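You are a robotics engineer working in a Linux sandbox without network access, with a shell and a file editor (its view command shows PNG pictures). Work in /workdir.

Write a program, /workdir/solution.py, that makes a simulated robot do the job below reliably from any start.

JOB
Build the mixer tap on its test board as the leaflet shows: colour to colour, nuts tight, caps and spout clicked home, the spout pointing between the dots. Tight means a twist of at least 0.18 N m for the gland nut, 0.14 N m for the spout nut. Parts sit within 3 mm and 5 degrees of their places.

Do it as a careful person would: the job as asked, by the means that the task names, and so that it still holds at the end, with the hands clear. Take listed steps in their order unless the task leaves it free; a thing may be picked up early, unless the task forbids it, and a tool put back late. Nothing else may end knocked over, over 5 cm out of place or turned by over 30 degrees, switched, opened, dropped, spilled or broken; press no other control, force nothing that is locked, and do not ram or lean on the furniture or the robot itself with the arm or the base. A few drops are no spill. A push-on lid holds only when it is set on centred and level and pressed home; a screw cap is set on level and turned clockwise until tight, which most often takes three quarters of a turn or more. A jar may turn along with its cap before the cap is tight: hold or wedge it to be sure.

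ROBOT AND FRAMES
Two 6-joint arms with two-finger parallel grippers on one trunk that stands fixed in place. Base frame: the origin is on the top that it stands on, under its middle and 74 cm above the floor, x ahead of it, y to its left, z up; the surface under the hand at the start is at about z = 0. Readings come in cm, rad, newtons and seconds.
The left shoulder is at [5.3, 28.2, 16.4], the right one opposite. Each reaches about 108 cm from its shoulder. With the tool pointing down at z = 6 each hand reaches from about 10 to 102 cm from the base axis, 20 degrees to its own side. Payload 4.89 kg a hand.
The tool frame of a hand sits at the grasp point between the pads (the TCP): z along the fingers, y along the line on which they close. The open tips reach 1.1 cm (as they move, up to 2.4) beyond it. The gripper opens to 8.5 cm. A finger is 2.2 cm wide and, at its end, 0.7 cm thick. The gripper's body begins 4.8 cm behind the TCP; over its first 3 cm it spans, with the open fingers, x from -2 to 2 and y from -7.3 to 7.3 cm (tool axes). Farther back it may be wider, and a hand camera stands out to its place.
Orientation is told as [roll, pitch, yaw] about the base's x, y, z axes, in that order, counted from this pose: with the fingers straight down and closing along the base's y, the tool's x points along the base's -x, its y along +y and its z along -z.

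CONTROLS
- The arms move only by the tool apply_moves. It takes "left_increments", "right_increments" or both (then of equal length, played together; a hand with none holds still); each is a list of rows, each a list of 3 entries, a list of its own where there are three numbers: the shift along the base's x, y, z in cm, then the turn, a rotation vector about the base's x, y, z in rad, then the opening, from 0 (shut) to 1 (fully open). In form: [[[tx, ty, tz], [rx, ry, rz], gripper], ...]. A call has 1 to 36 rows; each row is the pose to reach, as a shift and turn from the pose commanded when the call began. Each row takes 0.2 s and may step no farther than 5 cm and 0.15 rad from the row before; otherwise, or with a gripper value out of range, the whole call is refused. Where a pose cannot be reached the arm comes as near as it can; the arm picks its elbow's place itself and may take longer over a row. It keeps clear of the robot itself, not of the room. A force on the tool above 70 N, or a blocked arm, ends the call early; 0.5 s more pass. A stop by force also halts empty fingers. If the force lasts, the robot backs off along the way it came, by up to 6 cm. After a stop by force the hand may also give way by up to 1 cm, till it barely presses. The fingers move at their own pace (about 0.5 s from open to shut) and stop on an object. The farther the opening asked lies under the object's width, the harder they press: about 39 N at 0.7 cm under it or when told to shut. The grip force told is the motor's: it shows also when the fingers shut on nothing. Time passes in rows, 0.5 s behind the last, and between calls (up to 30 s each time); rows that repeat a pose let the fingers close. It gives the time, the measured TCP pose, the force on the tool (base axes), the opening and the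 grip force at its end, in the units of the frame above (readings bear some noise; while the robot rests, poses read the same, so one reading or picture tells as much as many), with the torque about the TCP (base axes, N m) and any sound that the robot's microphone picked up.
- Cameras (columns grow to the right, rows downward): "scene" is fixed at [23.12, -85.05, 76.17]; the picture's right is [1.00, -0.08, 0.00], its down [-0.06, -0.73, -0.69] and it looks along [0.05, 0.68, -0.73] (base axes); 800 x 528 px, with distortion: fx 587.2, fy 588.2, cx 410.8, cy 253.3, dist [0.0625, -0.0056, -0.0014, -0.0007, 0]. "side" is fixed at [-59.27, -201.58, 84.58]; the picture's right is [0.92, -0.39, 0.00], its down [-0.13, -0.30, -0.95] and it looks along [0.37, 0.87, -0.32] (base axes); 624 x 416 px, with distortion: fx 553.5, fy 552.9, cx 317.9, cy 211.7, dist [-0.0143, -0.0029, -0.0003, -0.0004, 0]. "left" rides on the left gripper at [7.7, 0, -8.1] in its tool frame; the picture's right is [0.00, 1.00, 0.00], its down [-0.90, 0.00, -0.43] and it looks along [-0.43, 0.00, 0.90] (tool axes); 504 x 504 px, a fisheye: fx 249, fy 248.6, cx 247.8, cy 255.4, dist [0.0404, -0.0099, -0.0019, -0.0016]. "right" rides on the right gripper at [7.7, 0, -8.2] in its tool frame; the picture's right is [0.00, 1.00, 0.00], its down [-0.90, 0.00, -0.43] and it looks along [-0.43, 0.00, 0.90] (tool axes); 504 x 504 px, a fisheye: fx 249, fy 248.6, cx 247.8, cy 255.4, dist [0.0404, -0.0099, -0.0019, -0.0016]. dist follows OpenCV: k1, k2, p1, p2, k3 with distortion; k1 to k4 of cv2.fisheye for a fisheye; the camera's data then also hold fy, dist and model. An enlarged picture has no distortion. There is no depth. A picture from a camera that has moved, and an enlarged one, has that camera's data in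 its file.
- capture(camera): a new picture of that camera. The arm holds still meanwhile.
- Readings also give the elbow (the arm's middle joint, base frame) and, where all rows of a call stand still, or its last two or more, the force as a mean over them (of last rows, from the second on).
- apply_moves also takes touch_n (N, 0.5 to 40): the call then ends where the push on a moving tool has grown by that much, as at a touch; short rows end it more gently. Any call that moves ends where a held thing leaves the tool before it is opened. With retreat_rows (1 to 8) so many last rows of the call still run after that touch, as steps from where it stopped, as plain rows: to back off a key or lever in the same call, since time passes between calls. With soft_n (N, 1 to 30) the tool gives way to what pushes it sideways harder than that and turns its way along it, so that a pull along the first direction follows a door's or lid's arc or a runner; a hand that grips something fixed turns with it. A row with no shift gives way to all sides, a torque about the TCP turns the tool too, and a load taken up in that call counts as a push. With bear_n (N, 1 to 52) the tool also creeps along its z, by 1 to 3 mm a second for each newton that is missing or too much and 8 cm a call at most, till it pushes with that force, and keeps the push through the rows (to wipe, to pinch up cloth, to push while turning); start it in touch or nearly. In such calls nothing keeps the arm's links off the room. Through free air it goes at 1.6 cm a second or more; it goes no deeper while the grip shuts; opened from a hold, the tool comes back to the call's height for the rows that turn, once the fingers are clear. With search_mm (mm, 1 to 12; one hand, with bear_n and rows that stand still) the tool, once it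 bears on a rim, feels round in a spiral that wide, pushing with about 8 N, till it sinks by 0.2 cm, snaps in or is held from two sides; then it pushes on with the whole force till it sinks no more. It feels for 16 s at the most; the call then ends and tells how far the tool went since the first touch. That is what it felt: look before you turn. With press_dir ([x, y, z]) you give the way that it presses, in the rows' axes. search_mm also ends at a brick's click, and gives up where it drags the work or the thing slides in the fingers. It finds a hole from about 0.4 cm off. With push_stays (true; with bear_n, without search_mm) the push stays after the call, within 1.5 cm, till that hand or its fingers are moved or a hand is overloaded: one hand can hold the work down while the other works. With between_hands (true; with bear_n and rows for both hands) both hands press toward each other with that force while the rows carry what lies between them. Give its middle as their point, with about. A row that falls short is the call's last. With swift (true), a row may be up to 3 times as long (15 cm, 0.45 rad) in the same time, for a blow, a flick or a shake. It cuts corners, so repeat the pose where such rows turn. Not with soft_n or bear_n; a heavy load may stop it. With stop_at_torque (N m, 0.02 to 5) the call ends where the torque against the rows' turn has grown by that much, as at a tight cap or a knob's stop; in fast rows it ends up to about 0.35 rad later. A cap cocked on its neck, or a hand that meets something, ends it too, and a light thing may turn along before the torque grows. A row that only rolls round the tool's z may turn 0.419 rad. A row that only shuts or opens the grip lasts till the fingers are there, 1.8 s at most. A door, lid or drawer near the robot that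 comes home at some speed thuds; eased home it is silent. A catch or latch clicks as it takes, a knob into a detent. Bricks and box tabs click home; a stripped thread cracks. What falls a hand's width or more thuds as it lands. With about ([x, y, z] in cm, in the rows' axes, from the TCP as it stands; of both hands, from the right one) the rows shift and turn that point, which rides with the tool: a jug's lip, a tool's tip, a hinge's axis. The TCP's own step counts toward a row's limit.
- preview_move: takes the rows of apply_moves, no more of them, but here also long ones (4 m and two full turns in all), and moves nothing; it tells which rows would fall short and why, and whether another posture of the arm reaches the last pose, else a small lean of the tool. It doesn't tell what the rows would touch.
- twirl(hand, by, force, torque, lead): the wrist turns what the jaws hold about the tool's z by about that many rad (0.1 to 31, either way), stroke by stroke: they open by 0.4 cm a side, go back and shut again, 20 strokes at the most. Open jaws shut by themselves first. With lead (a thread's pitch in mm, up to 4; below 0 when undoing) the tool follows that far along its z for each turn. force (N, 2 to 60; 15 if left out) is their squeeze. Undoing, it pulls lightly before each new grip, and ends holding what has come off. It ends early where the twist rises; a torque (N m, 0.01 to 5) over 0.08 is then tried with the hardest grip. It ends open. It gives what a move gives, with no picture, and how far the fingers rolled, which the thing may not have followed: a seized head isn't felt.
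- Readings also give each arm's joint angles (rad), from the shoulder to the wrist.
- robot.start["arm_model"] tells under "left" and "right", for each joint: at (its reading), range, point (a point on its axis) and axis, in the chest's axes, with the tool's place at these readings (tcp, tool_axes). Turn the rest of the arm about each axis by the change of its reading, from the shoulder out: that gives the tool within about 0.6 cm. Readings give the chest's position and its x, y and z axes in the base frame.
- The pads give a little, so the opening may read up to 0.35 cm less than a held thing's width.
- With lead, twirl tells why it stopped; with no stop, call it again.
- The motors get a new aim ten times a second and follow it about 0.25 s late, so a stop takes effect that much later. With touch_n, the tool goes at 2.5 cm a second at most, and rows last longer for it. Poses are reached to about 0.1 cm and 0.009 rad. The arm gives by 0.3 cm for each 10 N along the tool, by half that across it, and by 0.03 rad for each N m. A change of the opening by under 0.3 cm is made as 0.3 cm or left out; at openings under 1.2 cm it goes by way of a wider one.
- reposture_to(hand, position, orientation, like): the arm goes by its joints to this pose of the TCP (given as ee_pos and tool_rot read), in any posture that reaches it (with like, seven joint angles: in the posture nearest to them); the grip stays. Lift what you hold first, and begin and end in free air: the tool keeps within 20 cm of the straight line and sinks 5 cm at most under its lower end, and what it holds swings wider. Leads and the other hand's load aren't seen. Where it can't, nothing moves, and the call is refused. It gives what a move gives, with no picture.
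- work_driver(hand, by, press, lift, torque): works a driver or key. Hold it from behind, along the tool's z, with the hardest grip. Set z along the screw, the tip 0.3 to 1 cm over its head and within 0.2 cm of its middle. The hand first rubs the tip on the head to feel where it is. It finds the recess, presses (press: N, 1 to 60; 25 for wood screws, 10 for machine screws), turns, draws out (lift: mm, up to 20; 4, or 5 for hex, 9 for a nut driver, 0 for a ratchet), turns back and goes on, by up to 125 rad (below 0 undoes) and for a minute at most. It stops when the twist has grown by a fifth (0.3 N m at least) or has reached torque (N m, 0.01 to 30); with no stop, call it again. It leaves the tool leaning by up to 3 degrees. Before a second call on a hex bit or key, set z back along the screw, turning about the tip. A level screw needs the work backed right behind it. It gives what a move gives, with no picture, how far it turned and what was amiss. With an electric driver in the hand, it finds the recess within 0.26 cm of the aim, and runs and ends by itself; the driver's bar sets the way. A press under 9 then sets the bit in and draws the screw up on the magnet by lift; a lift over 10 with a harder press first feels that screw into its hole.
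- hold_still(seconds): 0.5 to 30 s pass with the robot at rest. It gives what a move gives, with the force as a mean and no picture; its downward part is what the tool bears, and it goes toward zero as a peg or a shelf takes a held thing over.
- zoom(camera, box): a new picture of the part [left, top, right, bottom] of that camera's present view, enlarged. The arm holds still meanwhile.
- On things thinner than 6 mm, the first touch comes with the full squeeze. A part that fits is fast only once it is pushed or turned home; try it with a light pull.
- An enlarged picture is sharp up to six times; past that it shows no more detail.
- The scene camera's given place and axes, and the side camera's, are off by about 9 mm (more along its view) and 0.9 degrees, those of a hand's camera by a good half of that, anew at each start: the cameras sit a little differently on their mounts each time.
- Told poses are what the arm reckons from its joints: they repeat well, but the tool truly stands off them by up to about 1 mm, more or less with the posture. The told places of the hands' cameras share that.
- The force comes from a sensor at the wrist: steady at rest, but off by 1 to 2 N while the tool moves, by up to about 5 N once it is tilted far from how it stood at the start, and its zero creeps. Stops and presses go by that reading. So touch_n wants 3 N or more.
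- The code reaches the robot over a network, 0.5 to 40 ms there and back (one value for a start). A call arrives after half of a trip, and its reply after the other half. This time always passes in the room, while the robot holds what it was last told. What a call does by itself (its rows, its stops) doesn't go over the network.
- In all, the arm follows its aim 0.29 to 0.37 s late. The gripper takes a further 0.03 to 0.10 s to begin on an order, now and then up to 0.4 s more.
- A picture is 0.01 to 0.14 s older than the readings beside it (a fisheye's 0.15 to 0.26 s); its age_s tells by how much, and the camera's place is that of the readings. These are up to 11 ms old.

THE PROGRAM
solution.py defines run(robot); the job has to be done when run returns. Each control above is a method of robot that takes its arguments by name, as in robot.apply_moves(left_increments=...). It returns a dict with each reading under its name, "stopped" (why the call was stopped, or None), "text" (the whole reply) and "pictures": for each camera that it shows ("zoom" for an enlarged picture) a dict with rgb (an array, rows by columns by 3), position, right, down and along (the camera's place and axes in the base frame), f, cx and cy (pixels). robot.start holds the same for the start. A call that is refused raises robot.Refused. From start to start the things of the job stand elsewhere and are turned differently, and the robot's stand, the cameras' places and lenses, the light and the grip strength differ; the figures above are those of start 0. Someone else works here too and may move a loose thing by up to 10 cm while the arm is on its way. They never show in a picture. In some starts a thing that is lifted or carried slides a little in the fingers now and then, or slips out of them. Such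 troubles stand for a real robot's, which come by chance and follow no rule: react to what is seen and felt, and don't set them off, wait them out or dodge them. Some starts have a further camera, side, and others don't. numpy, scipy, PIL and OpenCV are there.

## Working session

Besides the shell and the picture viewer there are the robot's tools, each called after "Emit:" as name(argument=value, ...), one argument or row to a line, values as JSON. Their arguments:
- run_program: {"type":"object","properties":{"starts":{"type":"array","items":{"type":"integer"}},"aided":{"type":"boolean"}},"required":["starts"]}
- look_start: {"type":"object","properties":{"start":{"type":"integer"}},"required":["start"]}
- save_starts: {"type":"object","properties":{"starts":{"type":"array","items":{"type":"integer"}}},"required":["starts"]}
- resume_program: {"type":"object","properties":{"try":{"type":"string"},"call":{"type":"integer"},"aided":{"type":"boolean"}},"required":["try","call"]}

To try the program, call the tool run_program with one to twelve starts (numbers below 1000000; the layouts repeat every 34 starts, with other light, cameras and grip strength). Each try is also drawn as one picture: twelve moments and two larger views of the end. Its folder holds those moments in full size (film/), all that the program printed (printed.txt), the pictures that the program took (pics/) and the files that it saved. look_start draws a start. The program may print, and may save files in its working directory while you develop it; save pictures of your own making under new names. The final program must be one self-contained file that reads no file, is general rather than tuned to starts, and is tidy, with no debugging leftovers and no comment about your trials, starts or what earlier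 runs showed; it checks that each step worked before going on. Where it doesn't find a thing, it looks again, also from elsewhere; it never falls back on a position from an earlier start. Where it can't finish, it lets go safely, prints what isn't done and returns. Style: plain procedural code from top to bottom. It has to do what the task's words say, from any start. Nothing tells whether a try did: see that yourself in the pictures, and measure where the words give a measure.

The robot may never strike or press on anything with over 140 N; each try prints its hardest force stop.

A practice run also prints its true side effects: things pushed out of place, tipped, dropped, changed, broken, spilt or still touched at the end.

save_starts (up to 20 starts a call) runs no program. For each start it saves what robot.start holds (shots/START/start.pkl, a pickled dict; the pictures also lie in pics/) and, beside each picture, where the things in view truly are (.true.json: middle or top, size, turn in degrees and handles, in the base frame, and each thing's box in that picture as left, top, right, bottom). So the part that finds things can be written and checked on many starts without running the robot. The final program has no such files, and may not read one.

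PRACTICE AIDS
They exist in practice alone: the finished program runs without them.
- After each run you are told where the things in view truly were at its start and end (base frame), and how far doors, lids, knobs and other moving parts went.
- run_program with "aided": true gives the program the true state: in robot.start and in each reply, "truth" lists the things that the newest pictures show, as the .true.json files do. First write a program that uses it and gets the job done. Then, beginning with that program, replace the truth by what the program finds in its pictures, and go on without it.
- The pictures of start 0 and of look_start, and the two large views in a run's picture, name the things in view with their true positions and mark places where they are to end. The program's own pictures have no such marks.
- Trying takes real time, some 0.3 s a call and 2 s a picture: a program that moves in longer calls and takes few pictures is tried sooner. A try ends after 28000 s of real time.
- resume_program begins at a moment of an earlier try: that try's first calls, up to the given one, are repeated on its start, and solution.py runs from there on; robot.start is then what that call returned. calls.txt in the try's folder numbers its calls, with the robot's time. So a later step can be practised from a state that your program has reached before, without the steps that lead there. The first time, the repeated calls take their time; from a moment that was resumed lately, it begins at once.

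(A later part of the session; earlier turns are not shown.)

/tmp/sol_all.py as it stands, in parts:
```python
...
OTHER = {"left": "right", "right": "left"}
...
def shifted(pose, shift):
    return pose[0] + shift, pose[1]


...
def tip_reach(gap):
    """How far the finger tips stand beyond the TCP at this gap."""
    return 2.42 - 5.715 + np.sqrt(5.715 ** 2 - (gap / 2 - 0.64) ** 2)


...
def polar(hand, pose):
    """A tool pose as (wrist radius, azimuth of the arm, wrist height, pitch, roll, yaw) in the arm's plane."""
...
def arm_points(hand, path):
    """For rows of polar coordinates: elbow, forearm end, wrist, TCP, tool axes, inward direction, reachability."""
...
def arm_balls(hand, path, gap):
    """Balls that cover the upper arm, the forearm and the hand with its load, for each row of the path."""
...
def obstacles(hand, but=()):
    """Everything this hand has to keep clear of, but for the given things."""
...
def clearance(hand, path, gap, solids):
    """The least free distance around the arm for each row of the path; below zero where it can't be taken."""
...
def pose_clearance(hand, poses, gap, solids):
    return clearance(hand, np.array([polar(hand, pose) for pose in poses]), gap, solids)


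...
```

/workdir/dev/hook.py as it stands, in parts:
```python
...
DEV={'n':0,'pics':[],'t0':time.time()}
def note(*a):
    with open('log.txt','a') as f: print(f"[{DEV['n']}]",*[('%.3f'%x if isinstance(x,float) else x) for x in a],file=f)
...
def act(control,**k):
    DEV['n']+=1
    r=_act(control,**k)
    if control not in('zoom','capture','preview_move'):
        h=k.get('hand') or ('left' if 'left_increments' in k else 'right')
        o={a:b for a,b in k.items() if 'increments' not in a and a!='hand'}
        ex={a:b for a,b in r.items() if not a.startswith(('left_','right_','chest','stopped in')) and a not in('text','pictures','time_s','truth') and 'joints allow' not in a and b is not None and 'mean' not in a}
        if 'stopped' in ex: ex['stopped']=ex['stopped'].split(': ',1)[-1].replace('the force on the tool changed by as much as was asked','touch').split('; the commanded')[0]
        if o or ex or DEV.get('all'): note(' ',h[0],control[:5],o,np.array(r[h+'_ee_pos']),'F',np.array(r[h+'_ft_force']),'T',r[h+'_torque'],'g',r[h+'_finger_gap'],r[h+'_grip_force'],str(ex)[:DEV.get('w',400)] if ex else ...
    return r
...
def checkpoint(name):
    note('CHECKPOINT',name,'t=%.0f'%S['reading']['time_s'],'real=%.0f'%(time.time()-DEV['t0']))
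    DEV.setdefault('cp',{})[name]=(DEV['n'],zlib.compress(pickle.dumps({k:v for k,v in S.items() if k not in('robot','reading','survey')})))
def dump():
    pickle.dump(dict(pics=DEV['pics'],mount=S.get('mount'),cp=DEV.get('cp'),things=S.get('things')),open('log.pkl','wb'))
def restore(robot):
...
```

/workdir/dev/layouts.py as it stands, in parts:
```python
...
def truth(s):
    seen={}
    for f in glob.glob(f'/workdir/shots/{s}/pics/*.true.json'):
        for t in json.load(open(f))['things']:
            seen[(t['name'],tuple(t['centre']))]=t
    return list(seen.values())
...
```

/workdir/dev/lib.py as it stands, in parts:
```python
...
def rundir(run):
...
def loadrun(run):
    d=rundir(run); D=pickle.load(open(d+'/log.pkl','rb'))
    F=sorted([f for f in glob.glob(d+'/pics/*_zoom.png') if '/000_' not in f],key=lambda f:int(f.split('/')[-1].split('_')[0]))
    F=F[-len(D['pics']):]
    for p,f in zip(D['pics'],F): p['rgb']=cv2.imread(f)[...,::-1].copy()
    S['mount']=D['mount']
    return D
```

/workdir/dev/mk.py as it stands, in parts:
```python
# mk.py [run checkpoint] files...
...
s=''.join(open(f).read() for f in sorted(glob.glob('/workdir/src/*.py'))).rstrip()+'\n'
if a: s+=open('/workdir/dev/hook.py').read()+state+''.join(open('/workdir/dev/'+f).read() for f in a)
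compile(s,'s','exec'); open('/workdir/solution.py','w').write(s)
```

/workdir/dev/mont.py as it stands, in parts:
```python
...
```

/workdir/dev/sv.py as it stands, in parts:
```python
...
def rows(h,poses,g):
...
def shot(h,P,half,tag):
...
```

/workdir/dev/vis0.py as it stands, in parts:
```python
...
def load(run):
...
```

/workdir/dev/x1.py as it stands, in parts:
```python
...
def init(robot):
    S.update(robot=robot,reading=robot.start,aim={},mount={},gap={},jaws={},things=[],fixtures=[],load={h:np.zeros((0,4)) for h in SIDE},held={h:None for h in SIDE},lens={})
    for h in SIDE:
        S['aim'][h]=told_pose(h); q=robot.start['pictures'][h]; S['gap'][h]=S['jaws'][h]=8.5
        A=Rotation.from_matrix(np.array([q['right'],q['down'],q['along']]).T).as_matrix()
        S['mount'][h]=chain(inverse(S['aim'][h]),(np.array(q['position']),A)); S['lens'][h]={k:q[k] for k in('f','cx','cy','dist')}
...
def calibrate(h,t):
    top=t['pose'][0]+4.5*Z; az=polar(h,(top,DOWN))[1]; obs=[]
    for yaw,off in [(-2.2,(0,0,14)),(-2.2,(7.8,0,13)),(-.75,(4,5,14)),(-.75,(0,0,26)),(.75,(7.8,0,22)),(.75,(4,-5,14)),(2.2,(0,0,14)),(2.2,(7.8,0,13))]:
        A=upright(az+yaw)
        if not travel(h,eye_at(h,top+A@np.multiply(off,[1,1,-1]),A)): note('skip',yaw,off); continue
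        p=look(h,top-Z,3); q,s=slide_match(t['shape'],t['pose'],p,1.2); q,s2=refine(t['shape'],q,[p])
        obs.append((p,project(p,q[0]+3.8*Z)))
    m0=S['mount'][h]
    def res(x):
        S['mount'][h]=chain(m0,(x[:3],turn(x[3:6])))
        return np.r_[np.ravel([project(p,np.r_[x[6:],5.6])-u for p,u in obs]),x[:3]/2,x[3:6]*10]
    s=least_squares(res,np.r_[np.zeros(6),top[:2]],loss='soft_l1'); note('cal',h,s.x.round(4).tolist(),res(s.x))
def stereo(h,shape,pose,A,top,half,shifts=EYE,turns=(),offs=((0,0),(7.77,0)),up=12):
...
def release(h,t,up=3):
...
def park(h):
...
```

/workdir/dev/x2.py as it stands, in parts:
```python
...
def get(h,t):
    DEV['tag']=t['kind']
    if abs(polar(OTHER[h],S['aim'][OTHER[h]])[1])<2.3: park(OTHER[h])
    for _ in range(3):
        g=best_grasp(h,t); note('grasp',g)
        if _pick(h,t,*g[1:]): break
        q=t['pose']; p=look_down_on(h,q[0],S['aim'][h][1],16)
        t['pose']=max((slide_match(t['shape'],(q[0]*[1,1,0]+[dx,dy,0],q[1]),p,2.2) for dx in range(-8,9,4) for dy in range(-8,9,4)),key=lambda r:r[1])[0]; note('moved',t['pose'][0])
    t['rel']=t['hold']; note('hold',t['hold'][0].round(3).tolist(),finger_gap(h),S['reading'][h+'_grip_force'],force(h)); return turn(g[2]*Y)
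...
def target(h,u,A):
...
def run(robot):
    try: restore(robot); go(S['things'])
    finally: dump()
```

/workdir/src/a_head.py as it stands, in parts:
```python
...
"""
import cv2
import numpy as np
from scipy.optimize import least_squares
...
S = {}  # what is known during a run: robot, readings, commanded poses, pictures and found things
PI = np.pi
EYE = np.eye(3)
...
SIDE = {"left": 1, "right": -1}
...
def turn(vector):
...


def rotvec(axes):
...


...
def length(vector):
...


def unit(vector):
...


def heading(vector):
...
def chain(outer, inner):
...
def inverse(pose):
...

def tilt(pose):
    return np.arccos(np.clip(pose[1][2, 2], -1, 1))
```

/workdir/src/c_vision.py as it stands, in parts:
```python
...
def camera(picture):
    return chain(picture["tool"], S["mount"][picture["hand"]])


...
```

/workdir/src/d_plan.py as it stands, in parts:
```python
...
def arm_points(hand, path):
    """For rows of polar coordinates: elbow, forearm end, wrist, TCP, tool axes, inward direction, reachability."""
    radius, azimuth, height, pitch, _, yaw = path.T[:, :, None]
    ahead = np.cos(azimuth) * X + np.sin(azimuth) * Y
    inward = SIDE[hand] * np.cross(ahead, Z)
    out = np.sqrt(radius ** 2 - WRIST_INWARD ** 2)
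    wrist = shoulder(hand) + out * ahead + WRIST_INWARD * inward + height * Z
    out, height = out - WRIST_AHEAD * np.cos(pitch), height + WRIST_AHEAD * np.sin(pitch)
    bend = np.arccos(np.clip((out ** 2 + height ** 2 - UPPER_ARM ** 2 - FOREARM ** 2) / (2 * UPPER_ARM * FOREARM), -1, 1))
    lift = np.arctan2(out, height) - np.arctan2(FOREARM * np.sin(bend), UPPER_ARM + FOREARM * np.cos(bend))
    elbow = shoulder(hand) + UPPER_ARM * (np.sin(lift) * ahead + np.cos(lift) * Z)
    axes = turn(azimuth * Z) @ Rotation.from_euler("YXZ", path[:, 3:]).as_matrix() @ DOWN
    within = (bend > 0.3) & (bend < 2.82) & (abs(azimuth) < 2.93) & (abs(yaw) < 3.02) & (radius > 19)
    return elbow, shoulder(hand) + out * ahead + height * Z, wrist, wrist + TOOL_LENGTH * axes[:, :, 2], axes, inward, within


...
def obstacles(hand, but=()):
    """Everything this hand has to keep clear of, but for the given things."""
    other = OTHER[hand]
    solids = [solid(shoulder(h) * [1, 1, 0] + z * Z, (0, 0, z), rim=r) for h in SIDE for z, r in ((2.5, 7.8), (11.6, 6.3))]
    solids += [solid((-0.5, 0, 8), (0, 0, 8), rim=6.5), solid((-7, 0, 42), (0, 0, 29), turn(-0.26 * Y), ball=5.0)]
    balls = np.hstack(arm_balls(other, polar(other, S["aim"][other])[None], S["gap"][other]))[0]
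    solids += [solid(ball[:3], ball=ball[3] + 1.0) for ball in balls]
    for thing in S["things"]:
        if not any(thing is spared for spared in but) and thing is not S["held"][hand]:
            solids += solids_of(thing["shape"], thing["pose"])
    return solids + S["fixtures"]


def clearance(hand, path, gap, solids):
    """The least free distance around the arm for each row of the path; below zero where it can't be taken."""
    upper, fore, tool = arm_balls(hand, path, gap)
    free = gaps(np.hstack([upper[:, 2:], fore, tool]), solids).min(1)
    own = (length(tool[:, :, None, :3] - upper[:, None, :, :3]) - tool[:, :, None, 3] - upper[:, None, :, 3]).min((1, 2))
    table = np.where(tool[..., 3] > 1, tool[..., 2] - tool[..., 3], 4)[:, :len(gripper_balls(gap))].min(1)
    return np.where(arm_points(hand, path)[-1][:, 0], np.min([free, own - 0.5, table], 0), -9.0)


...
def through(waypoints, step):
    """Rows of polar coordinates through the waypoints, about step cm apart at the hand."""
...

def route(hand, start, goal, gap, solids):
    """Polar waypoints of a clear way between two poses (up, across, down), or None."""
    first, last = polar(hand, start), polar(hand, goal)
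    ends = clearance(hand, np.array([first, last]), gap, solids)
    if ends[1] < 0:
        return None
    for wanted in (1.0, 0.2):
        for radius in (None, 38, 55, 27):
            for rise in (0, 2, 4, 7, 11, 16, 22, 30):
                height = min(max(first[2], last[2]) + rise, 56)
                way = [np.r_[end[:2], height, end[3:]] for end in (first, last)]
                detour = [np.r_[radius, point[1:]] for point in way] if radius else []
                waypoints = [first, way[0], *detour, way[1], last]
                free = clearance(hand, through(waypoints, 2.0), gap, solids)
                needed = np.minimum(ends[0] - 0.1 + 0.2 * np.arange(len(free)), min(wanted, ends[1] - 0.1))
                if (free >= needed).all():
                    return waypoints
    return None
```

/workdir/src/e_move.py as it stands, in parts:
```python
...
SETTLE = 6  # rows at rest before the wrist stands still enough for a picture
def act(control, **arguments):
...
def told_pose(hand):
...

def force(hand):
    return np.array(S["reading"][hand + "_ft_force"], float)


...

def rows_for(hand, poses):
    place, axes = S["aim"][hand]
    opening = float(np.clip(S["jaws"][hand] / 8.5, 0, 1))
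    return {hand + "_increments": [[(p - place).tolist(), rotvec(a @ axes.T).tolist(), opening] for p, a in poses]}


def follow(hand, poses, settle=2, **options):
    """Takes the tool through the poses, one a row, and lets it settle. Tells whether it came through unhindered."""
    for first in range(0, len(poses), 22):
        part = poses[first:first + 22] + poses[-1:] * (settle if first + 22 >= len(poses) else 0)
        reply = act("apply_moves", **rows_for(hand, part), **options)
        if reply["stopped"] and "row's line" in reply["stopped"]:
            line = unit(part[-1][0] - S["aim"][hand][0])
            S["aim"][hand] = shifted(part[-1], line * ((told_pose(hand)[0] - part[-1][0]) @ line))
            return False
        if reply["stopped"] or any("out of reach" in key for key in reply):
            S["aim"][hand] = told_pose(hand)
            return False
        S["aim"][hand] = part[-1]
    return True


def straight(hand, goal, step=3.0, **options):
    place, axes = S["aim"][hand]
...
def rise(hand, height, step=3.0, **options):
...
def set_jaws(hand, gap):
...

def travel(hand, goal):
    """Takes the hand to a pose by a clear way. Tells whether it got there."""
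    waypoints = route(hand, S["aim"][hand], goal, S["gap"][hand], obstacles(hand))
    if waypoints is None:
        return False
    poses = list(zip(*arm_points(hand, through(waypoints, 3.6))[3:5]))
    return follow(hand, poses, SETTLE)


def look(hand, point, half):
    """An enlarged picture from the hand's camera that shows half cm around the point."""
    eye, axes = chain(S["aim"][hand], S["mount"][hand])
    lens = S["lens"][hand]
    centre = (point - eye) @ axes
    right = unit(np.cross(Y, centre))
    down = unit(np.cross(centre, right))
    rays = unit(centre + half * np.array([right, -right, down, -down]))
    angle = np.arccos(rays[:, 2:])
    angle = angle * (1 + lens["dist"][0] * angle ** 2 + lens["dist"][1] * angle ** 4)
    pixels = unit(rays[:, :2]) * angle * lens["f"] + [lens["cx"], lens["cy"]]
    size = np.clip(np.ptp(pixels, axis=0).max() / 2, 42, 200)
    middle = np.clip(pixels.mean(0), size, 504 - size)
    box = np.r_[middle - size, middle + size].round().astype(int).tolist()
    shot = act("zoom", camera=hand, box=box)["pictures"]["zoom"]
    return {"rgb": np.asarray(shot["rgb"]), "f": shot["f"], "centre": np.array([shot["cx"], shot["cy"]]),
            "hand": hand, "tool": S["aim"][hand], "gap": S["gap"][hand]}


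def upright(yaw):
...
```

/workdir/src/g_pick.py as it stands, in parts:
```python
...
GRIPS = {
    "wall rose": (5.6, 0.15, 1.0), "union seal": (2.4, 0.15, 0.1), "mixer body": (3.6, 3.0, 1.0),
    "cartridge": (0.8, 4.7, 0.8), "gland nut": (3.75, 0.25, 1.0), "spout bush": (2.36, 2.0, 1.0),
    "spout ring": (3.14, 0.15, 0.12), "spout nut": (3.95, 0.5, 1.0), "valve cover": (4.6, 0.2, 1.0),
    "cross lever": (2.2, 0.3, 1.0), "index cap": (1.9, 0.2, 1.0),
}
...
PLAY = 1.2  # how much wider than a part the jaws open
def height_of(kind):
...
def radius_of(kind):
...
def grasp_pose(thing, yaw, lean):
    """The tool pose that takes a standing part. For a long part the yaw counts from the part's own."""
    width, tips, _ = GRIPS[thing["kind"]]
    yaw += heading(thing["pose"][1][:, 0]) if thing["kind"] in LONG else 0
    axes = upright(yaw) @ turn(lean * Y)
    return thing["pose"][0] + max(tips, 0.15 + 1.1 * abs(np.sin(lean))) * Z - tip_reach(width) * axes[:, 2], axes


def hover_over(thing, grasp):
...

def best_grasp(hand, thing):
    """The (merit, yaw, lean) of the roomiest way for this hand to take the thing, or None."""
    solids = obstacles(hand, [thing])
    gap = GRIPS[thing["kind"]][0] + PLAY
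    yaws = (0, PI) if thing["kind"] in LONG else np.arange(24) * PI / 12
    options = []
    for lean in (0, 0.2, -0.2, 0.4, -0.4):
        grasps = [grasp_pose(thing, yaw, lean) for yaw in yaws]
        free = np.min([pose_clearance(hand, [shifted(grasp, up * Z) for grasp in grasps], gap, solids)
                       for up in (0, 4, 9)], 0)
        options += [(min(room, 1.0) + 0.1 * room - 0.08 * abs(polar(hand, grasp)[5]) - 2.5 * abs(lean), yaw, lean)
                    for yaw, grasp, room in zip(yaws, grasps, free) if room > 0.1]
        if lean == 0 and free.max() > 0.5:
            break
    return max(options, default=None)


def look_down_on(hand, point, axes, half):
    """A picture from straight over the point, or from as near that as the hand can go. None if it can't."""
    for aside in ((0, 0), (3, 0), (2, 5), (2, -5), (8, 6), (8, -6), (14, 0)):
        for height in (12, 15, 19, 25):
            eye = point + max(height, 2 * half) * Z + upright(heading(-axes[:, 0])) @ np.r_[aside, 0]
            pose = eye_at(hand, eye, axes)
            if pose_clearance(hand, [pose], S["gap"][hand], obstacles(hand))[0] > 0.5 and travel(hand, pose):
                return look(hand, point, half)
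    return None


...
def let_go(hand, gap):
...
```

```bash
cd /workdir && python - <<'EOF'
s=open('src/c_vision.py').read()
s=s.replace('return chain(picture["tool"], S["mount"][picture["hand"]])','return chain(picture["told"], S["fix"][picture["hand"]])')
open('src/c_vision.py','w').write(s)
s=open('src/e_move.py').read()
s=s.replace('''"hand": hand, "tool": S["aim"][hand], "gap"''','''"hand": hand, "told": told_camera(shot), "tool": told_pose(hand), "gap"''')
s=s.replace('''def force(hand):''','''def told_camera(shot):
    axes = Rotation.from_matrix(np.transpose([shot["right"], shot["down"], shot["along"]])).as_matrix()
    return np.array(shot["position"], float), axes


def force(hand):''')
s=s.replace('''        S["aim"][hand] = part[-1]
    return True
''','''        S["aim"][hand] = part[-1]
    if settle >= SETTLE:
        S["aim"][hand] = blend(S["aim"][hand], told_pose(hand), 0.25)
    return True
''')
s=s.replace('''    place, axes = S["aim"][hand]
    shift, spin = goal[0] - place, rotvec(goal[1] @ axes.T)
    count = int(max(length(shift) / step, length(spin) / 0.13)) + 1
    shares = np.arange(1, count + 1) / count
    return follow(hand, [(place + share * shift, turn(share * spin) @ axes) for share in shares], **options)
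''','''    start = S["aim"][hand]
    count = int(max(length(goal[0] - start[0]) / step, length(rotvec(goal[1] @ start[1].T)) / 0.13)) + 1
    return follow(hand, [blend(start, goal, (row + 1) / count) for row in range(count)], **options)
''')
open('src/e_move.py','w').write(s)
s=open('src/a_head.py').read()
s=s.replace('''def tilt(''','''def blend(start, goal, share):
    return start[0] + share * (goal[0] - start[0]), turn(share * rotvec(goal[1] @ start[1].T)) @ start[1]


def tilt(''')
open('src/a_head.py','w').write(s)
s=open('dev/x1.py').read()
s=s.replace("""    m0=S['mount'][h]
""","").replace("S['mount'][h]=chain(m0,(x[:3],turn(x[3:6])))","S['fix'][h]=(x[:3],turn(x[3:6]))").replace("note('cal',h,s.x.round(4).tolist(),res(s.x))","note('cal',h,s.x.round(4).tolist(),res(s.x).std())\n    M=[chain(inverse(p['tool']),camera(p)) for p,u in obs]; S['mount'][h]=(np.mean([m[0] for m in M],0),M[0][1])")
s=s.replace("S['gap'][h]=S['jaws'][h]=8.5","S['gap'][h]=S['jaws'][h]=8.5; S.setdefault('fix',{})[h]=(np.zeros(3),EYE)")
open('dev/x1.py','w').write(s)
s=open('dev/hook.py').read().replace("mount=S.get('mount'),","mount=S.get('mount'),fix=S.get('fix'),")
s+="    S.setdefault('fix',{h:(np.zeros(3),EYE) for h in SIDE})\n"
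open('dev/hook.py','w').write(s)
s=open('dev/lib.py').read().replace("S['mount']=D['mount']","S['mount']=D['mount']; S['fix']=D.get('fix')")
open('dev/lib.py','w').write(s)
EOF
cat > dev/x3.py <<'EOF'
def go(T):
    rng=np.random.default_rng(0); out=[]; h='right'
    travel(h,(np.array([35,-15,32.]),upright(0)))
    a=polar(h,S['aim'][h]); S['things']=[]; S['fixtures']=[]; sol=obstacles(h)
    while len(out)<900:
        k=len(out)%3; c,r0,r1=[((6,42),9,28),((0,0),7,28),((6,-42),17,30)][k]
        an=rng.uniform(-PI,PI); r=rng.uniform(r0,r1); p=np.array([c[0]+r*np.cos(an),c[1]+r*np.sin(an),2.5])
        if p[0]<-10: continue
        b=polar(h,(p,upright(rng.uniform(-PI,PI))@turn(Y*rng.choice([0,0,0,.2,-.2,.4,-.4]))))
        if b[0]<15 or abs(b[5])>3 or abs(b[1])>2.9: continue
        cl=clearance(h,b[None],4,sol)[0]
        if not(-2<cl<3.9 or (k==2 and cl==-9)): continue
        top=b+[0,0,30,0,0,0]; path=np.vstack([np.linspace(a,top,9)[1:],np.linspace(top,b,9)[1:]])
        try: r=act('preview_move',**rows_for(h,list(zip(*arm_points(h,path)[3:5]))))
        except S['robot'].Refused as e: continue
        out.append((k,path,r['text']))
    pickle.dump((out,S['aim'],S['gap']),open('probe.pkl','wb'))
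EOF
python dev/mk.py 011 'wall rose' x1.py x2.py x3.py
```

```text
resume 011_start0 82
```

Emit:
resume_program(
  try="011_start0",
  call=82,
)

```text
start 0: the program ran to its end; ended at 176 s after 901 calls; force stops 0; side effects: none; picture: runs/014_start0/film.png
truly, at the start (base frame, cm): mixer body middle [12.0, 17.5, 3.1], turned -33.0 degrees; wall rose middle [17.7, -0.1, 0.8], turned -94.0 degrees; union seal middle [14.7, -34.5, 0.4], turned 27.0 degrees; red cartridge middle [36.6, -35.4, 3.5], turned -131.0 degrees; valve cover middle [53.6, 35.4, 1.0], turned 21.0 degrees; cross lever middle [44.2, -16.9, 0.9], turned -37.0 degrees; wall rose middle [19.1, -14.7, 0.8], turned -113.0 degrees; union seal middle [27.1, -19.0, 0.4], turned 171.0 degrees; blue cartridge middle [20.5, -36.6, 3.5], turned 2.0 degrees; valve cover middle [49.2, 7.5, 1.0], turned -40.0 degrees; cross lever middle [49.6, -30.8, 0.9], turned 83.0 degrees; spout bush middle [40.4, -0.1, 1.6], turned -106.0 degrees; spout ring middle [37.0, -51.5, 0.4], turned 130.0 degrees; gland nut middle [34.9, 14.5, 0.7], turned -84.0 degrees; red index cap middle [47.6, 26.2, 0.6], turned 12.0 degrees; gland nut middle [39.6, 32.3, 0.7], turned 68.0 degrees
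truly, at the end (base frame, cm): mixer body middle [12.0, 17.5, 3.1], turned -33.0 degrees; wall rose middle [31.5, 7.6, 2.6], turned -150.0 degrees; union seal middle [14.7, -34.5, 0.4], turned 27.0 degrees; red cartridge middle [36.6, -35.4, 3.5], turned -131.0 degrees; valve cover middle [53.6, 35.4, 1.0], turned 21.0 degrees; cross lever middle [44.2, -16.9, 0.9], turned -37.0 degrees; wall rose middle [31.6, -7.5, 2.6], turned -151.0 degrees; union seal middle [27.1, -19.0, 0.4], turned 171.0 degrees; blue cartridge middle [20.5, -36.6, 3.5], turned 2.0 degrees; valve cover middle [49.2, 7.5, 1.0], turned -40.0 degrees; cross lever middle [49.6, -30.8, 0.9], turned 83.0 degrees; spout bush middle [40.4, -0.1, 1.6], turned -106.0 degrees; spout ring middle [37.0, -51.5, 0.4], turned 130.0 degrees; gland nut middle [34.9, 14.5, 0.7], turned -84.0 degrees; red index cap middle [47.6, 26.2, 0.6], turned 12.0 degrees; gland nut middle [39.6, 32.3, 0.7], turned 68.0 degrees
```

```bash
cd /workdir && python - <<'EOF'
import pickle,re,collections
out,aim,gap=pickle.load(open('runs/014_start0/probe.pkl','rb'))
print(gap)
for o in out[:7]: print(o[0],o[2][:420])
print(collections.Counter((o[0],m) for o in out for m in set(re.findall(r'row \d+: ([a-z][^;\d]*)',o[2]))))
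EOF
```

```text
{'left': 8.5, 'right': 6.6}
0 every row is in reach
1 right hand would fall short: row 8, 9, 10, 11, 12, 13, 14, 15, 16 (row 8: joint 6 at its end (1 is at the shoulder); short by 0.7 cm and 0.96 rad; another posture of the arm reaches the last pose)
2 every row is in reach
0 every row is in reach
1 every row is in reach
2 every row is in reach
0 every row is in reach
Counter({(2, "the arm would meet the robot's body"): 157, (0, 'the arm would meet the other arm'): 89, (0, 'joint '): 68, (1, 'joint '): 59, (2, 'joint '): 41, (1, "the arm would meet the robot's body"): 25, (0, "the arm would meet the robot's body"): 18, (1, 'the arm would meet the other arm'): 2})
```

```bash
cd /workdir && cat > dev/t6.py <<'EOF'
from lib import *
import re
out,aim,gap=pickle.load(open('/workdir/runs/014_start0/probe.pkl','rb'))
S.update(aim=aim,gap=gap,load={h:np.zeros((0,4)) for h in SIDE})
h='right'; R=[]
oth=np.hstack(arm_balls('left',polar('left',aim['left'])[None],8.5))[0]
for k,path,txt in out:
    if 'joint' in txt: continue
    m=re.search(r'short: row ([\d, ]+)',txt); rows=[int(x) for x in m[1].split(',')] if m else []
    if rows and rows[0]<8: continue
    for i in ([rows[0]-1] if rows else [])+list(range(7,rows[0]-1 if rows else 16)):
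        fail=(1 if 'body' in txt else 2) if i+1 in rows else 0
        u,f,t=[x[0] for x in arm_balls(h,path[i][None],6.6)]
        def cyl(B,c,r,z): return (np.hypot(np.maximum(length(B[:,:2]-c)-r,0),np.maximum(B[:,2]-z,0))-B[:,3])
        bb=lambda A,B:(cdist(A[:,:3],B[:,:3])-A[:,3:]-B[:,3]).min(1)
        c=[(6,42),(0,0),(6,-42)][k]; B=np.vstack([t,f])
        d=np.minimum(cyl(B,c,7.8,5),cyl(B,c,6.3,23.2)) if k!=1 else cyl(B,(-.5,0),6.5,16)
        e=bb(B,oth) if k!=2 else bb(t,u)
        R.append((k,fail,d.min(),e.min(),d.argmin(),e.argmin(),*path[i],*arm_points(h,path[i][None])[3][0]))
R=np.array(R); pickle.dump(R,open('/tmp/R.pkl','wb'))
im=np.full((420,1260,3),255,'u1')
for r in R[np.argsort(R[:,1])]:
    if max(r[2:4])<11: cv2.circle(im,(int(r[0]*420+(r[2]+3)*30),int(420-(r[3]+3)*30)),2,[(0,180,0),(0,0,255),(255,0,0)][int(r[1])],-1)
for k in range(3):
    for v in(0,2,4,6): cv2.line(im,(k*420+(v+3)*30,0),(k*420+(v+3)*30,420),(150,150,150)); cv2.line(im,(0,420-(v+3)*30),(1260,420-(v+3)*30),(150,150,150))
cv2.imwrite('/workdir/pics/m.jpg',im)
np.set_printoptions(precision=1)
for k in range(3):
    F=R[(R[:,0]==k)&(R[:,1]>0)]; print(F[np.argsort(-F[:,2:4].min(1))][:7])
EOF
python dev/t6.py
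```

```text
[[ 0.   2.   7.6  5.6 13.  49.  72.3  1.5 38.4 -0.  -0.4  1.7  7.1 30.1 32.5]
 [ 0.   2.  10.7  3.1 23.  23.  83.8  1.1 23.4 -0.4  0.2 -2.7 30.1 47.7 17.5]
 [ 0.   1.   2.4  7.9  0.  27.  75.6  1.6 12.1 -0.2 -0.4 -1.2 -3.7 35.4  6.2]
 [ 0.   1.   2.2  9.1 22.  24.  65.7  1.4  8.4 -0.2  0.4  1.1 -4.2 28.8  2.5]
 [ 0.   1.   2.   8.8  9.  11.  66.1  1.4  8.4 -0.1  0.4 -1.9 -3.7 28.5  2.5]
 [ 0.   1.   2.   5.7  9.  27.  70.4  1.4 10.3  0.   0.  -0.4  6.9 28.3  2.5]
 [ 0.   2.   1.8  2.8  0.   0.  75.3  1.2 27.1 -0.2  0.3  1.  17.  39.  21.2]]
[[  1.    1.   15.8  53.   27.   27.   24.9   0.4   9.8  -0.    0.2   1.5  19.4 -17.3   2.5]
 [  1.    1.   15.3  41.   15.   25.   33.7   1.6  40.3   0.    0.    1.9  -7.8 -11.3  32.5]
 [  1.    1.   14.7  40.8   2.   27.   30.9   1.6  38.4  -0.3  -0.2  -0.5  -3.9  -6.6  32.5]
 [  1.    1.   14.6  38.3  13.   49.   39.1   1.6  39.8   0.1  -0.2   1.3  -5.3  -7.2  32.5]
 [  1.    1.   10.4  51.7  27.   27.   24.6   0.7  10.3   0.    0.    1.2  13.3 -18.5   2.5]
 [  1.    1.    9.5  51.4  12.   11.   23.9   0.7  10.3   0.    0.   -0.7  12.8 -19.1   2.5]
 [  1.    1.    7.9  55.   10.   11.   25.    1.6   9.8   0.   -0.2  -1.8  -2.5 -21.7   2.5]]
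[[  2.    1.   19.5  16.1  27.   13.   18.6  -0.9  38.4  -0.3   0.3  -2.3  34.  -42.8  32.5]
 [  2.    1.   10.2  11.2   3.    0.   19.2  -0.8  36.1  -0.1  -0.1   2.4  25.4 -46.4  28.8]
 [  2.    1.    9.9  10.9   3.    0.   18.6  -1.1  36.1  -0.2  -0.1   2.5  22.4 -52.6  28.8]
 [  2.    1.   10.9   9.7  12.    9.   19.3  -1.2  30.9  -0.1   0.4   1.3  33.2 -47.8  25. ]
 [  2.    1.   10.    5.5  12.    2.   19.1  -1.2  32.8   0.    0.    1.1  23.2 -50.3  25. ]
 [  2.    1.    6.2   3.   23.   25.   18.7  -1.3  25.3   0.    0.   -0.3  22.2 -51.4  17.5]
 [  2.    1.    2.6   3.7  42.   11.   21.1  -0.1  14.1   0.    0.    2.2  23.3 -30.    6.2]]
```

View /workdir/pics/m.jpg

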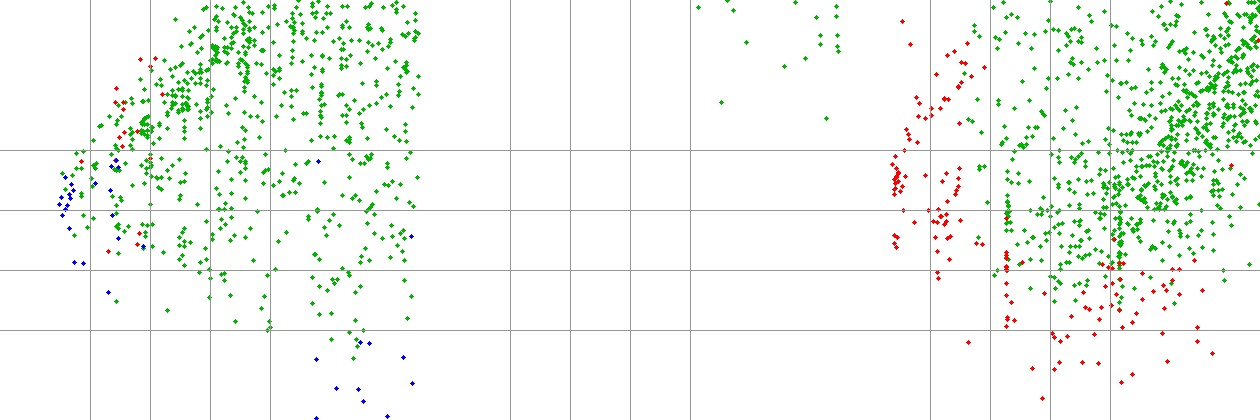

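```bash
cd /workdir && cat > dev/t7.py <<'EOF'
from lib import *
from layouts import truth
L=[]
for s in range(34):
    for t in truth(s):
        c=np.array(t['centre'][:2]); L.append((min(length(c-[6,42]),length(c-[6,-42])),length(c),s,t['name'],c.tolist()))
print([(round(float(l[0]),1),*l[2:]) for l in sorted(L)[:16]]); print(sum(l[0]<16 for l in L),sum(l[0]<24 for l in L),len(L))
print([(round(float(l[1]),1),*l[2:]) for l in sorted(L,key=lambda l:l[1])[:8]])
R=pickle.load(open('/tmp/R.pkl','rb')); np.set_printoptions(precision=1)
F=R[(R[:,0]==1)&(R[:,6]>28)&(R[:,-1]<20)]
print(np.sort(F[F[:,1]>0][:,2]),np.sort(F[F[:,1]==0][:,2])[:30])
F=R[(R[:,0]==0)&(R[:,1]==0)]; print(F[np.argsort(F[:,2])][:30,[2,4]].T)
F=R[(R[:,0]==2)&(R[:,1]==0)]; print(F[np.argsort(F[:,2])][:20,[2,4]].T)
F=R[(R[:,0]==2)&(R[:,1]==1)&(R[:,3]>3)]; print(F[np.argsort(-F[:,2])][:25,[2,4]].T)
EOF
python dev/t7.py
```

```text
[(11.3, 13, 'spout bush', [13.6, -33.7]), (11.5, 0, 'union seal', [14.7, -34.5]), (11.6, 23, 'red cartridge', [17.5, -43.4]), (11.9, 21, 'cross lever', [15.2, -34.5]), (11.9, 20, 'union seal', [11.6, -31.5]), (12.0, 26, 'cross lever', [10.6, -30.9]), (12.0, 19, 'union seal', [15.7, -34.9]), (12.4, 16, 'wall rose', [18.4, -41.7]), (12.4, 15, 'spout bush', [18.4, -41.5]), (12.8, 21, 'valve cover', [13.5, 31.6]), (12.9, 1, 'gland nut', [17.3, 35.8]), (12.9, 2, 'red cartridge', [18.4, -38.3]), (13.2, 19, 'wall rose', [6.8, -28.8]), (13.4, 20, 'union seal', [17.6, -35.2]), (13.9, 22, 'valve cover', [15.9, 51.8]), (14.3, 8, 'wall rose', [17.9, -34.1])]
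29 114 544
[(11.0, 19, 'cross lever', [-3.8, -10.3]), (12.1, 10, 'wall rose', [10.2, 6.6]), (12.1, 30, 'gland nut', [12.1, 1.1]), (12.2, 28, 'wall rose', [12.2, 0.4]), (12.4, 5, 'red cartridge', [12.2, 2.1]), (12.5, 4, 'wall rose', [12.2, 2.7]), (12.5, 14, 'wall rose', [12.5, 0.6]), (12.8, 19, 'cross lever', [10.9, -6.7])]
[-1.9 -1.9 -1.9 -1.9 -1.9 -1.9 -1.9] [-2.  -2.  -1.9 -1.9 -1.9 -1.9 -1.9 -1.9 -1.9 -1.9 -1.9 -1.9 -1.9 -1.9 -1.9 -1.9 -1.9 -1.9 -1.9 -1.7 -1.7 -1.7 -1.7 -1.7 -1.7 -1.7 -1.7 -1.7 -1.7 -1.7]
[[-0.9 -0.8 -0.6 -0.5 -0.5 -0.4 -0.3 -0.3 -0.3 -0.2 -0.2 -0.1  0.1  0.1  0.1  0.1  0.1  0.2  0.2  0.3  0.4  0.7  0.7  0.7  0.8  0.9  0.9  0.9  0.9  0.9]
 [27.  10.  23.  12.  10.   9.  25.  25.  25.  25.   9.  13.  12.   9.  15.   9.   9.   9.  23.  22.   9.  25.  11.  24.  23.  27.  23.  25.  25.  25. ]]
[[ 1.1  1.3  1.4  1.5  1.5  1.6  1.6  1.6  1.6  1.7  1.7  1.8  1.9  2.1  2.1  2.2  2.2  2.3  2.3  2.3]
 [42.  42.  42.  42.  42.  42.  42.  42.  42.  42.  42.  42.  42.  42.  42.  42.  42.  42.  42.  42. ]]
[[19.5 10.9 10.2 10.   9.9  6.2  2.6  1.8  1.4  1.2  1.2  1.1  1.1  1.1  1.1  1.   1.   1.   1.   0.9  0.9  0.9  0.9  0.8  0.8]
 [27.  12.   3.  12.   3.  23.  42.  42.  42.  42.  42.  42.  42.  42.  42.  42.  42.  42.  42.  42.  42.  42.  42.  42.  42. ]]
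```

```bash
cd /workdir && python - <<'EOF'
s=open('src/e_move.py').read()
a=s.index('def rows_for'); b=s.index('def follow')
s=s[:a]+'''def rows_for(hand, poses):
    place, axes = S["aim"][hand]
    rows, before = [], np.zeros(3)
    for goal, goal_axes in poses:
        spin = rotvec(goal_axes @ axes.T)
        before = min((spin + laps * 2 * PI * unit(spin) for laps in (0, -1, 1)), key=lambda v: length(v - before))
        rows.append([(goal - place).tolist(), before.tolist(), float(np.clip(S["jaws"][hand] / 8.5, 0, 1))])
    return {hand + "_increments": rows}


'''+s[b:]
a=s.index('def travel'); b=s.index('def look(')
s=s[:a]+'''def way_to(hand, goal, *onward):
    """The poses of a clear way to the goal that the arm can follow, and go on from to the onward poses; or None."""
    for waypoints in islice(routes(hand, S["aim"][hand], goal, S["gap"][hand], obstacles(hand)), 12):
        poses = list(zip(*arm_points(hand, through(waypoints, 3.6))[3:5]))
        some = poses[::-(len(poses) // 28 + 1)][::-1]
        shortfall = act("preview_move", **rows_for(hand, some + list(onward))).get(hand + " hand would fall short")
        if not shortfall:
            return poses
        if int(re.findall(r"\\d+", shortfall.split("(")[0])[0]) >= len(some):
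            break
    return None


def travel(hand, goal):
    """Takes the hand to a pose by a clear way. Tells whether it got there."""
    poses = way_to(hand, goal)
    return poses is not None and follow(hand, poses, SETTLE)


'''+s[b:]
open('src/e_move.py','w').write(s)
s=open('src/d_plan.py').read()
s=s.replace('def route(hand','def routes(hand').replace('"""Polar waypoints of a clear way between two poses (up, across, down), or None."""','"""Yields the polar waypoints of clear ways between two poses (up, across, down), the shortest first."""').replace("        return None\n    for wanted","        return\n    for wanted").replace("                    return waypoints\n    return None\n","                    yield waypoints\n")
s=s.replace("(radius > 19)","(radius > 21.3)").replace("own - 0.5","own - 1.5").replace("(0, 0, z), rim=r) for h","(0, 0, z), rim=r, ball=1.0) for h").replace("(0, 0, 8), rim=6.5)","(0, 0, 8), rim=5.5)")
open('src/d_plan.py','w').write(s)
s=open('src/a_head.py').read().replace('import cv2\n','import re\nfrom itertools import islice\n\nimport cv2\n')
open('src/a_head.py','w').write(s)
s=open('src/g_pick.py').read()
s=s.replace('def best_grasp(','def grasp_options(').replace('"""The (merit, yaw, lean) of the roomiest way for this hand to take the thing, or None."""','"""The ways (merit, yaw, lean) in which this hand has room to take the thing, the best first."""').replace("return max(options, default=None)","return sorted(options, reverse=True)").replace("(0, 0.2, -0.2, 0.4, -0.4)","(0, 0.2, -0.2, 0.35, -0.35, 0.5, -0.5)").replace("free.max() > 0.5","free.max() > 2.5")
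s=s.replace("max(tips, 0.15 + 1.1 * abs(np.sin(lean)))","max(tips, 0.1 + 1.1 * abs(np.sin(lean)))")
open('src/g_pick.py','w').write(s)
s=open('dev/x2.py').read()
s=s.replace("g=best_grasp(h,t); note('grasp',g)","set_jaws(h,GRIPS[t['kind']][0]+PLAY); g=next(g for g in grasp_options(h,t) if way_to(h,hover_over(t,grasp_pose(t,*g[1:])),grasp_pose(t,*g[1:]))); note('grasp',np.array(g))")
s+='''def press(h,t,xy,gap,z0,z1,A,F):
    set_jaws(h,gap); travel(h,(np.r_[xy,z0+tip_reach(gap)],A)); DEV['all']=1
    for z in np.arange(z0-.4,z1-1.5,-.3):
        straight(h,(np.r_[xy,z+tip_reach(gap)],A),.1); note('   tips',told_pose(h)[0][2]-tip_reach(gap))
        if force(h)[2]>F: break
    DEV['all']=0; rise(h,4,1)
    t['pose']=stereo(h,t['shape'],(np.r_[xy,z1-height_of(t['kind'])],t['pose'][1]),A,height_of(t['kind']),radius_of(t['kind'])+1.2,turns=(X,Y),up=14,offs=((0,0),(6,0)))
'''
open('dev/x2.py','w').write(s)
s=open('dev/hook.py').read().replace("'T',r[h+'_torque'],","'Tz',r[h+'_torque'][2],")
open('dev/hook.py','w').write(s)
EOF
cat > dev/x3.py <<'EOF'
def go(T):
    U=T[:2]; calibrate('right',U[0])
    for h,t,u in zip(('right','left'),T[4:6],U):
        if h=='left': park('right'); set_jaws(h,4); calibrate(h,U[1]); checkpoint('cal')
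        A=upright(0)@get(h,t); xy=target(h,u,A)
        place(h,t,xy,6.3,5,A,3); release(h,t,2); press(h,t,xy,1.6,7.3,5.8,upright(0),25); checkpoint('seal'+h)
    t=T[6]; h='left'; get(h,t); A=turn(-Z*PI/2)@t['rel'][1].T
    e=[target(h,u,A) for u in U]
    A=turn(Z*heading(e[1]-e[0]))@t['rel'][1].T
    place(h,t,(e[0]+e[1])/2,6.3,3.3,A,10); release(h,t,4); checkpoint('body')
EOF
python dev/mk.py 011 'wall rose' x1.py x2.py x3.py
```

```text
resume 011_start0 82
```

Emit:
resume_program(
  try="011_start0",
  call=82,
)

```text
start 0: the program crashed; ended at 334 s after 147 calls; force stops 0; side effects: none; picture: runs/015_start0/film.png
truly, at the start (base frame, cm): mixer body middle [12.0, 17.5, 3.1], turned -33.0 degrees; wall rose middle [17.7, -0.1, 0.8], turned -94.0 degrees; union seal middle [14.7, -34.5, 0.4], turned 27.0 degrees; red cartridge middle [36.6, -35.4, 3.5], turned -131.0 degrees; valve cover middle [53.6, 35.4, 1.0], turned 21.0 degrees; cross lever middle [44.2, -16.9, 0.9], turned -37.0 degrees; wall rose middle [19.1, -14.7, 0.8], turned -113.0 degrees; union seal middle [27.1, -19.0, 0.4], turned 171.0 degrees; blue cartridge middle [20.5, -36.6, 3.5], turned 2.0 degrees; valve cover middle [49.2, 7.5, 1.0], turned -40.0 degrees; cross lever middle [49.6, -30.8, 0.9], turned 83.0 degrees; spout bush middle [40.4, -0.1, 1.6], turned -106.0 degrees; spout ring middle [37.0, -51.5, 0.4], turned 130.0 degrees; gland nut middle [34.9, 14.5, 0.7], turned -84.0 degrees; red index cap middle [47.6, 26.2, 0.6], turned 12.0 degrees; gland nut middle [39.6, 32.3, 0.7], turned 68.0 degrees
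truly, at the end (base frame, cm): wall rose middle [31.5, 7.6, 2.6], turned -150.0 degrees; red cartridge middle [36.6, -35.4, 3.5], turned -131.0 degrees; valve cover middle [53.6, 35.4, 1.0], turned 21.0 degrees; cross lever middle [44.2, -16.9, 0.9], turned -37.0 degrees; wall rose middle [31.6, -7.5, 2.6], turned -151.0 degrees; union seal middle [31.5, 7.6, 5.4], turned 106.0 degrees; blue cartridge middle [20.5, -36.6, 3.5], turned 2.0 degrees; valve cover middle [49.2, 7.5, 1.0], turned -40.0 degrees; cross lever middle [49.6, -30.8, 0.9], turned 83.0 degrees; spout bush middle [40.4, -0.1, 1.6], turned -106.0 degrees; spout ring middle [37.0, -51.5, 0.4], turned 130.0 degrees; red index cap middle [47.6, 26.2, 0.6], turned 12.0 degrees; gland nut middle [39.6, 32.3, 0.7], turned 68.0 degrees; spout nut middle [41.3, -5.9, 1.0], turned -165.0 degrees; swan neck spout middle [41.6, 44.5, 10.3], turned 90.0 degrees; leaflet middle [66.1, -3.1, 13.3], turned -90.0 degrees
Traceback (most recent call last):
  File "solution.py", line 784, in run
    try: restore(robot); go(S['things'])
                         ~~^^^^^^^^^^^^^
  File "solution.py", line 797, in go
    A=upright(0)@get(h,t); xy=target(h,u,A)
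                 ~~~^^^^^
  File "solution.py", line 770, in get
    set_jaws(h,GRIPS[t['kind']][0]+PLAY); g=next(g for g in grasp_options(h,t) if way_to(h,hover_over(t,grasp_pose(t,*g[1:])),grasp_pose(t,*g[1:]))); note('grasp',np.array(g))
                                            ~~~~^^^^^^^^^^^^^^^^^^^^^^^^^^^^^^^^^^^^^^^^^^^^^^^^^^^^^^^^^^^^^^^^^^^^^^^^^^^^^^^^^^^^^^^^^^^^^^^^^^^^
StopIteration
```

```bash
cd /workdir && cut -c1-200 runs/015_start0/log.txt
```

```text
[106] cal right [0.0338, -0.0969, 0.0294, -0.0045, -0.0045, -0.006, 31.5164, 7.5077] 0.375
[108] grasp [1.11 0.26 0.  ]
[116] measure union seal [8, 9] [27.101, -19.107, 0.408] [0.0, 0.0] 0.017
[119] moved [ 17.83 -16.     0.  ]
[121] grasp [1.11 0.79 0.  ]
[128] measure union seal [11, 12] [17.864, -15.957, -0.072] [0.0, 0.0] 0.596
[130]   r apply {'touch_n': 5} [ 17.91 -15.96   2.49] F [ 0.3 -0.8  1. ] Tz 0.030 g 3.600 0.000 
[132] hold [0.0, 0.0, 2.542] 2.330 1.000 [-0.2 -0.9  0.4]
[135] target 13 [31.514, 7.526, 1.8] 0.661
[138] inhand 14 [0.027, 0.06, 2.542] 0.641 0.368 | free [-0.004, 0.059, 2.592] -0.007 0.432
[140]   r apply {'touch_n': 3} [31.5   7.54  7.98] F [ 0.  -0.9  1.2] Tz 0.020 g 2.330 0.900 
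[141]   r apply {'touch_n': 3} [31.51  7.54  7.32] F [ 0.3 -0.6  1.1] Tz 0.020 g 2.280 0.900 {'stopped': 'touch'}
[141] foot at [31.51  7.54  4.78]
[142]   r apply {} [31.51  7.54  7.32] F [ 0.3 -0.7  1. ] Tz 0.010 g 3.410 0.100 
[149] stereo union seal [15, 16] [31.535, 7.529, 5.058] tilt [0.016, 0.042] 0.395 0.202
[153]   r apply {} [31.5   7.51  9.3 ] F [-0.1 -0.2  1.1] Tz 0.030 g 1.610 0.000 
[153]    tips 6.882
[154]   r apply {} [31.51  7.55  9.17] F [-0.4 -1.2  5.8] Tz 0.020 g 1.610 0.700 
[154]    tips 6.752
[155]   r apply {} [31.56  7.54  8.96] F [-0.3 -1.6  8.1] Tz 0.030 g 1.610 0.300 
[155]    tips 6.542
[156]   r apply {} [31.59  7.56  8.7 ] F [-0.6 -2.   9.1] Tz 0.000 g 1.610 0.300 
[156]    tips 6.282
[157]   r apply {} [31.57  7.56  8.42] F [ 0.8 -2.8  9. ] Tz 0.010 g 1.610 0.300 
[157]    tips 6.002
[158]   r apply {} [31.58  7.56  8.21] F [-1.9 -3.6 11.2] Tz 0.000 g 1.610 0.400 
[158]    tips 5.792
[159]   r apply {} [31.58  7.58  8.2 ] F [-3.5 -4.7 18.3] Tz -0.010 g 1.630 2.000 
[159]    tips 5.782
[160]   r apply {} [31.58  7.59  8.19] F [-4.7 -6.3 25.9] Tz -0.010 g 1.680 3.400 
[160]    tips 5.772
[167] stereo union seal [17, 18] [31.543, 7.587, 4.914] tilt [-0.013, -0.011] 0.626 0.379
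[167] CHECKPOINT sealright t=264 real=81
[200] cal left [0.1003, -0.0071, -0.2575, 0.0036, 0.0072, -0.0, 31.5453, -7.5226] 0.686
[200] CHECKPOINT cal t=331 real=120
```

```bash
cd /workdir && cat >> dev/lib.py <<'EOF'
def loadstate(run,name):
    import zlib
    S.update(pickle.loads(zlib.decompress(pickle.load(open(rundir(run)+'/log.pkl','rb'))['cp'][name][1])))
def parked(h,az=2.4):
    p=arm_points(h,np.array([[44,az*SIDE[h],44,0,0,0]])); return p[3][0],p[4][0]
EOF
cat > dev/t8.py <<'EOF'
from lib import *
loadstate('015','cal'); t=S['things'][5]
for h in SIDE:
    S['aim'][OTHER[h]]=parked(OTHER[h]); print(h,np.array(grasp_options(h,t)))
    for lean in(0,.2,-.2,.35,-.35,.5,-.5,.65,-.65):
        G=[grasp_pose(t,y,lean) for y in np.arange(24)*PI/12]
        f=np.min([pose_clearance(h,[shifted(g,u*Z) for g in G],3.6,obstacles(h,[t])) for u in(0,4,9)],0); print(lean,f.max().round(2),f.argmax(),end=' | ')
    print()
EOF
python dev/t8.py; tail -32 runs/015_start0/calls.txt | cut -c1-200 | uniq -f3 -c
```

```text
left [[-0.135  4.451 -0.35 ]
 [-0.18   3.403 -0.2  ]
 [-0.354  4.451 -0.5  ]
 [-0.439  3.142 -0.35 ]
 [-0.524  3.142 -0.2  ]
 [-0.695  4.712 -0.35 ]
 [-0.831  4.712 -0.5  ]
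 [-1.199  4.189 -0.5  ]
 [-1.248  1.309  0.5  ]
 [-1.268  1.571  0.5  ]
 [-1.308  1.047  0.5  ]]
0 -0.94 12 | 0.2 -1.23 23 | -0.2 0.41 13 | 0.35 -0.73 23 | -0.35 0.72 17 | 0.5 0.19 6 | -0.5 0.86 17 | 0.65 0.97 5 | -0.65 0.97 17 | 
right [[-1.324  4.189 -0.5  ]]
0 -9.0 0 | 0.2 -9.0 0 | -0.2 -9.0 0 | 0.35 -9.0 0 | -0.35 -9.0 0 | 0.5 -0.75 5 | -0.5 0.11 16 | 0.65 0.97 5 | -0.65 0.97 17 | 
      1 198 327.8 s preview_move
      1 199 330.6 s apply_moves
      1 200 330.7 s zoom
      1 201 332.5 s apply_moves
     28 202 332.6 s preview_move
```

```bash
cd /workdir && python - <<'EOF'
s=open('src/g_pick.py').read()
s=s.replace('''    return thing["pose"][0] + max(tips, 0.1 + 1.1 * abs(np.sin(lean))) * Z - tip_reach(width) * axes[:, 2], axes
''','''    corner = [-0.7 * np.sign(lean), 0, tip_reach(width)]
    return thing["pose"][0] + (tips + 0.4 * abs(np.sin(lean))) * Z - axes @ corner, axes
''').replace("(0, 0.2, -0.2, 0.35, -0.35, 0.5, -0.5)","(0, 0.2, -0.2, 0.4, -0.4, 0.6, -0.6, 0.8, -0.8)")
open('src/g_pick.py','w').write(s)
s=open('dev/hook.py').read().replace("    if control not in('zoom'","    if control=='preview_move' and 'short' in r['text']: note('  preview',len(list(k.values())[0]),r['text'].split('(',1)[-1][:90])\n    if control not in('zoom'")
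open('dev/hook.py','w').write(s)
EOF
python - <<'EOF'
import sys; sys.path.insert(0,'/workdir/dev')
from lib import *
t=dict(kind='union seal',pose=(np.zeros(3),EYE))
for l in(.6,-.6):
    g=grasp_pose(t,0,l); print([g[0]+g[1]@[x,0,2.4] for x in(-1.1,1.1)])
EOF
cat > dev/x3.py <<'EOF'
def go(T):
    U=T[:2]; h='left'; t=T[5]; u=U[1]
    A=upright(0)@get(h,t); xy=target(h,u,A)
    place(h,t,xy,6.3,5,A,3); set_jaws(h,3.4); let_go(h,3.4); DEV['all']=0; rise(h,3); press(h,t,xy,1.6,7.3,5.8,upright(0),20); checkpoint('seal'+h)
    t=T[6]; h='left'; get(h,t); checkpoint('gotbody'); A=turn(-Z*PI/2)@t['rel'][1].T
    e=[target(h,u,A) for u in U]
    A=turn(Z*heading(e[1]-e[0]))@t['rel'][1].T
    place(h,t,(e[0]+e[1])/2,6.3,3.3,A,10); release(h,t,4); checkpoint('body')
EOF
sed -i "s/    finally: dump()/    except Exception: import traceback; note(traceback.format_exc()[-500:])\n    finally: dump()/" dev/x2.py
python dev/mk.py 015 cal x1.py x2.py x3.py
```

```text
[array([0.326, 0.   , 0.144]), array([-1.49 ,  0.   ,  1.386])]
[array([1.49 , 0.   , 1.386]), array([-0.326,  0.   ,  0.144])]
resume 015_start0 200
```

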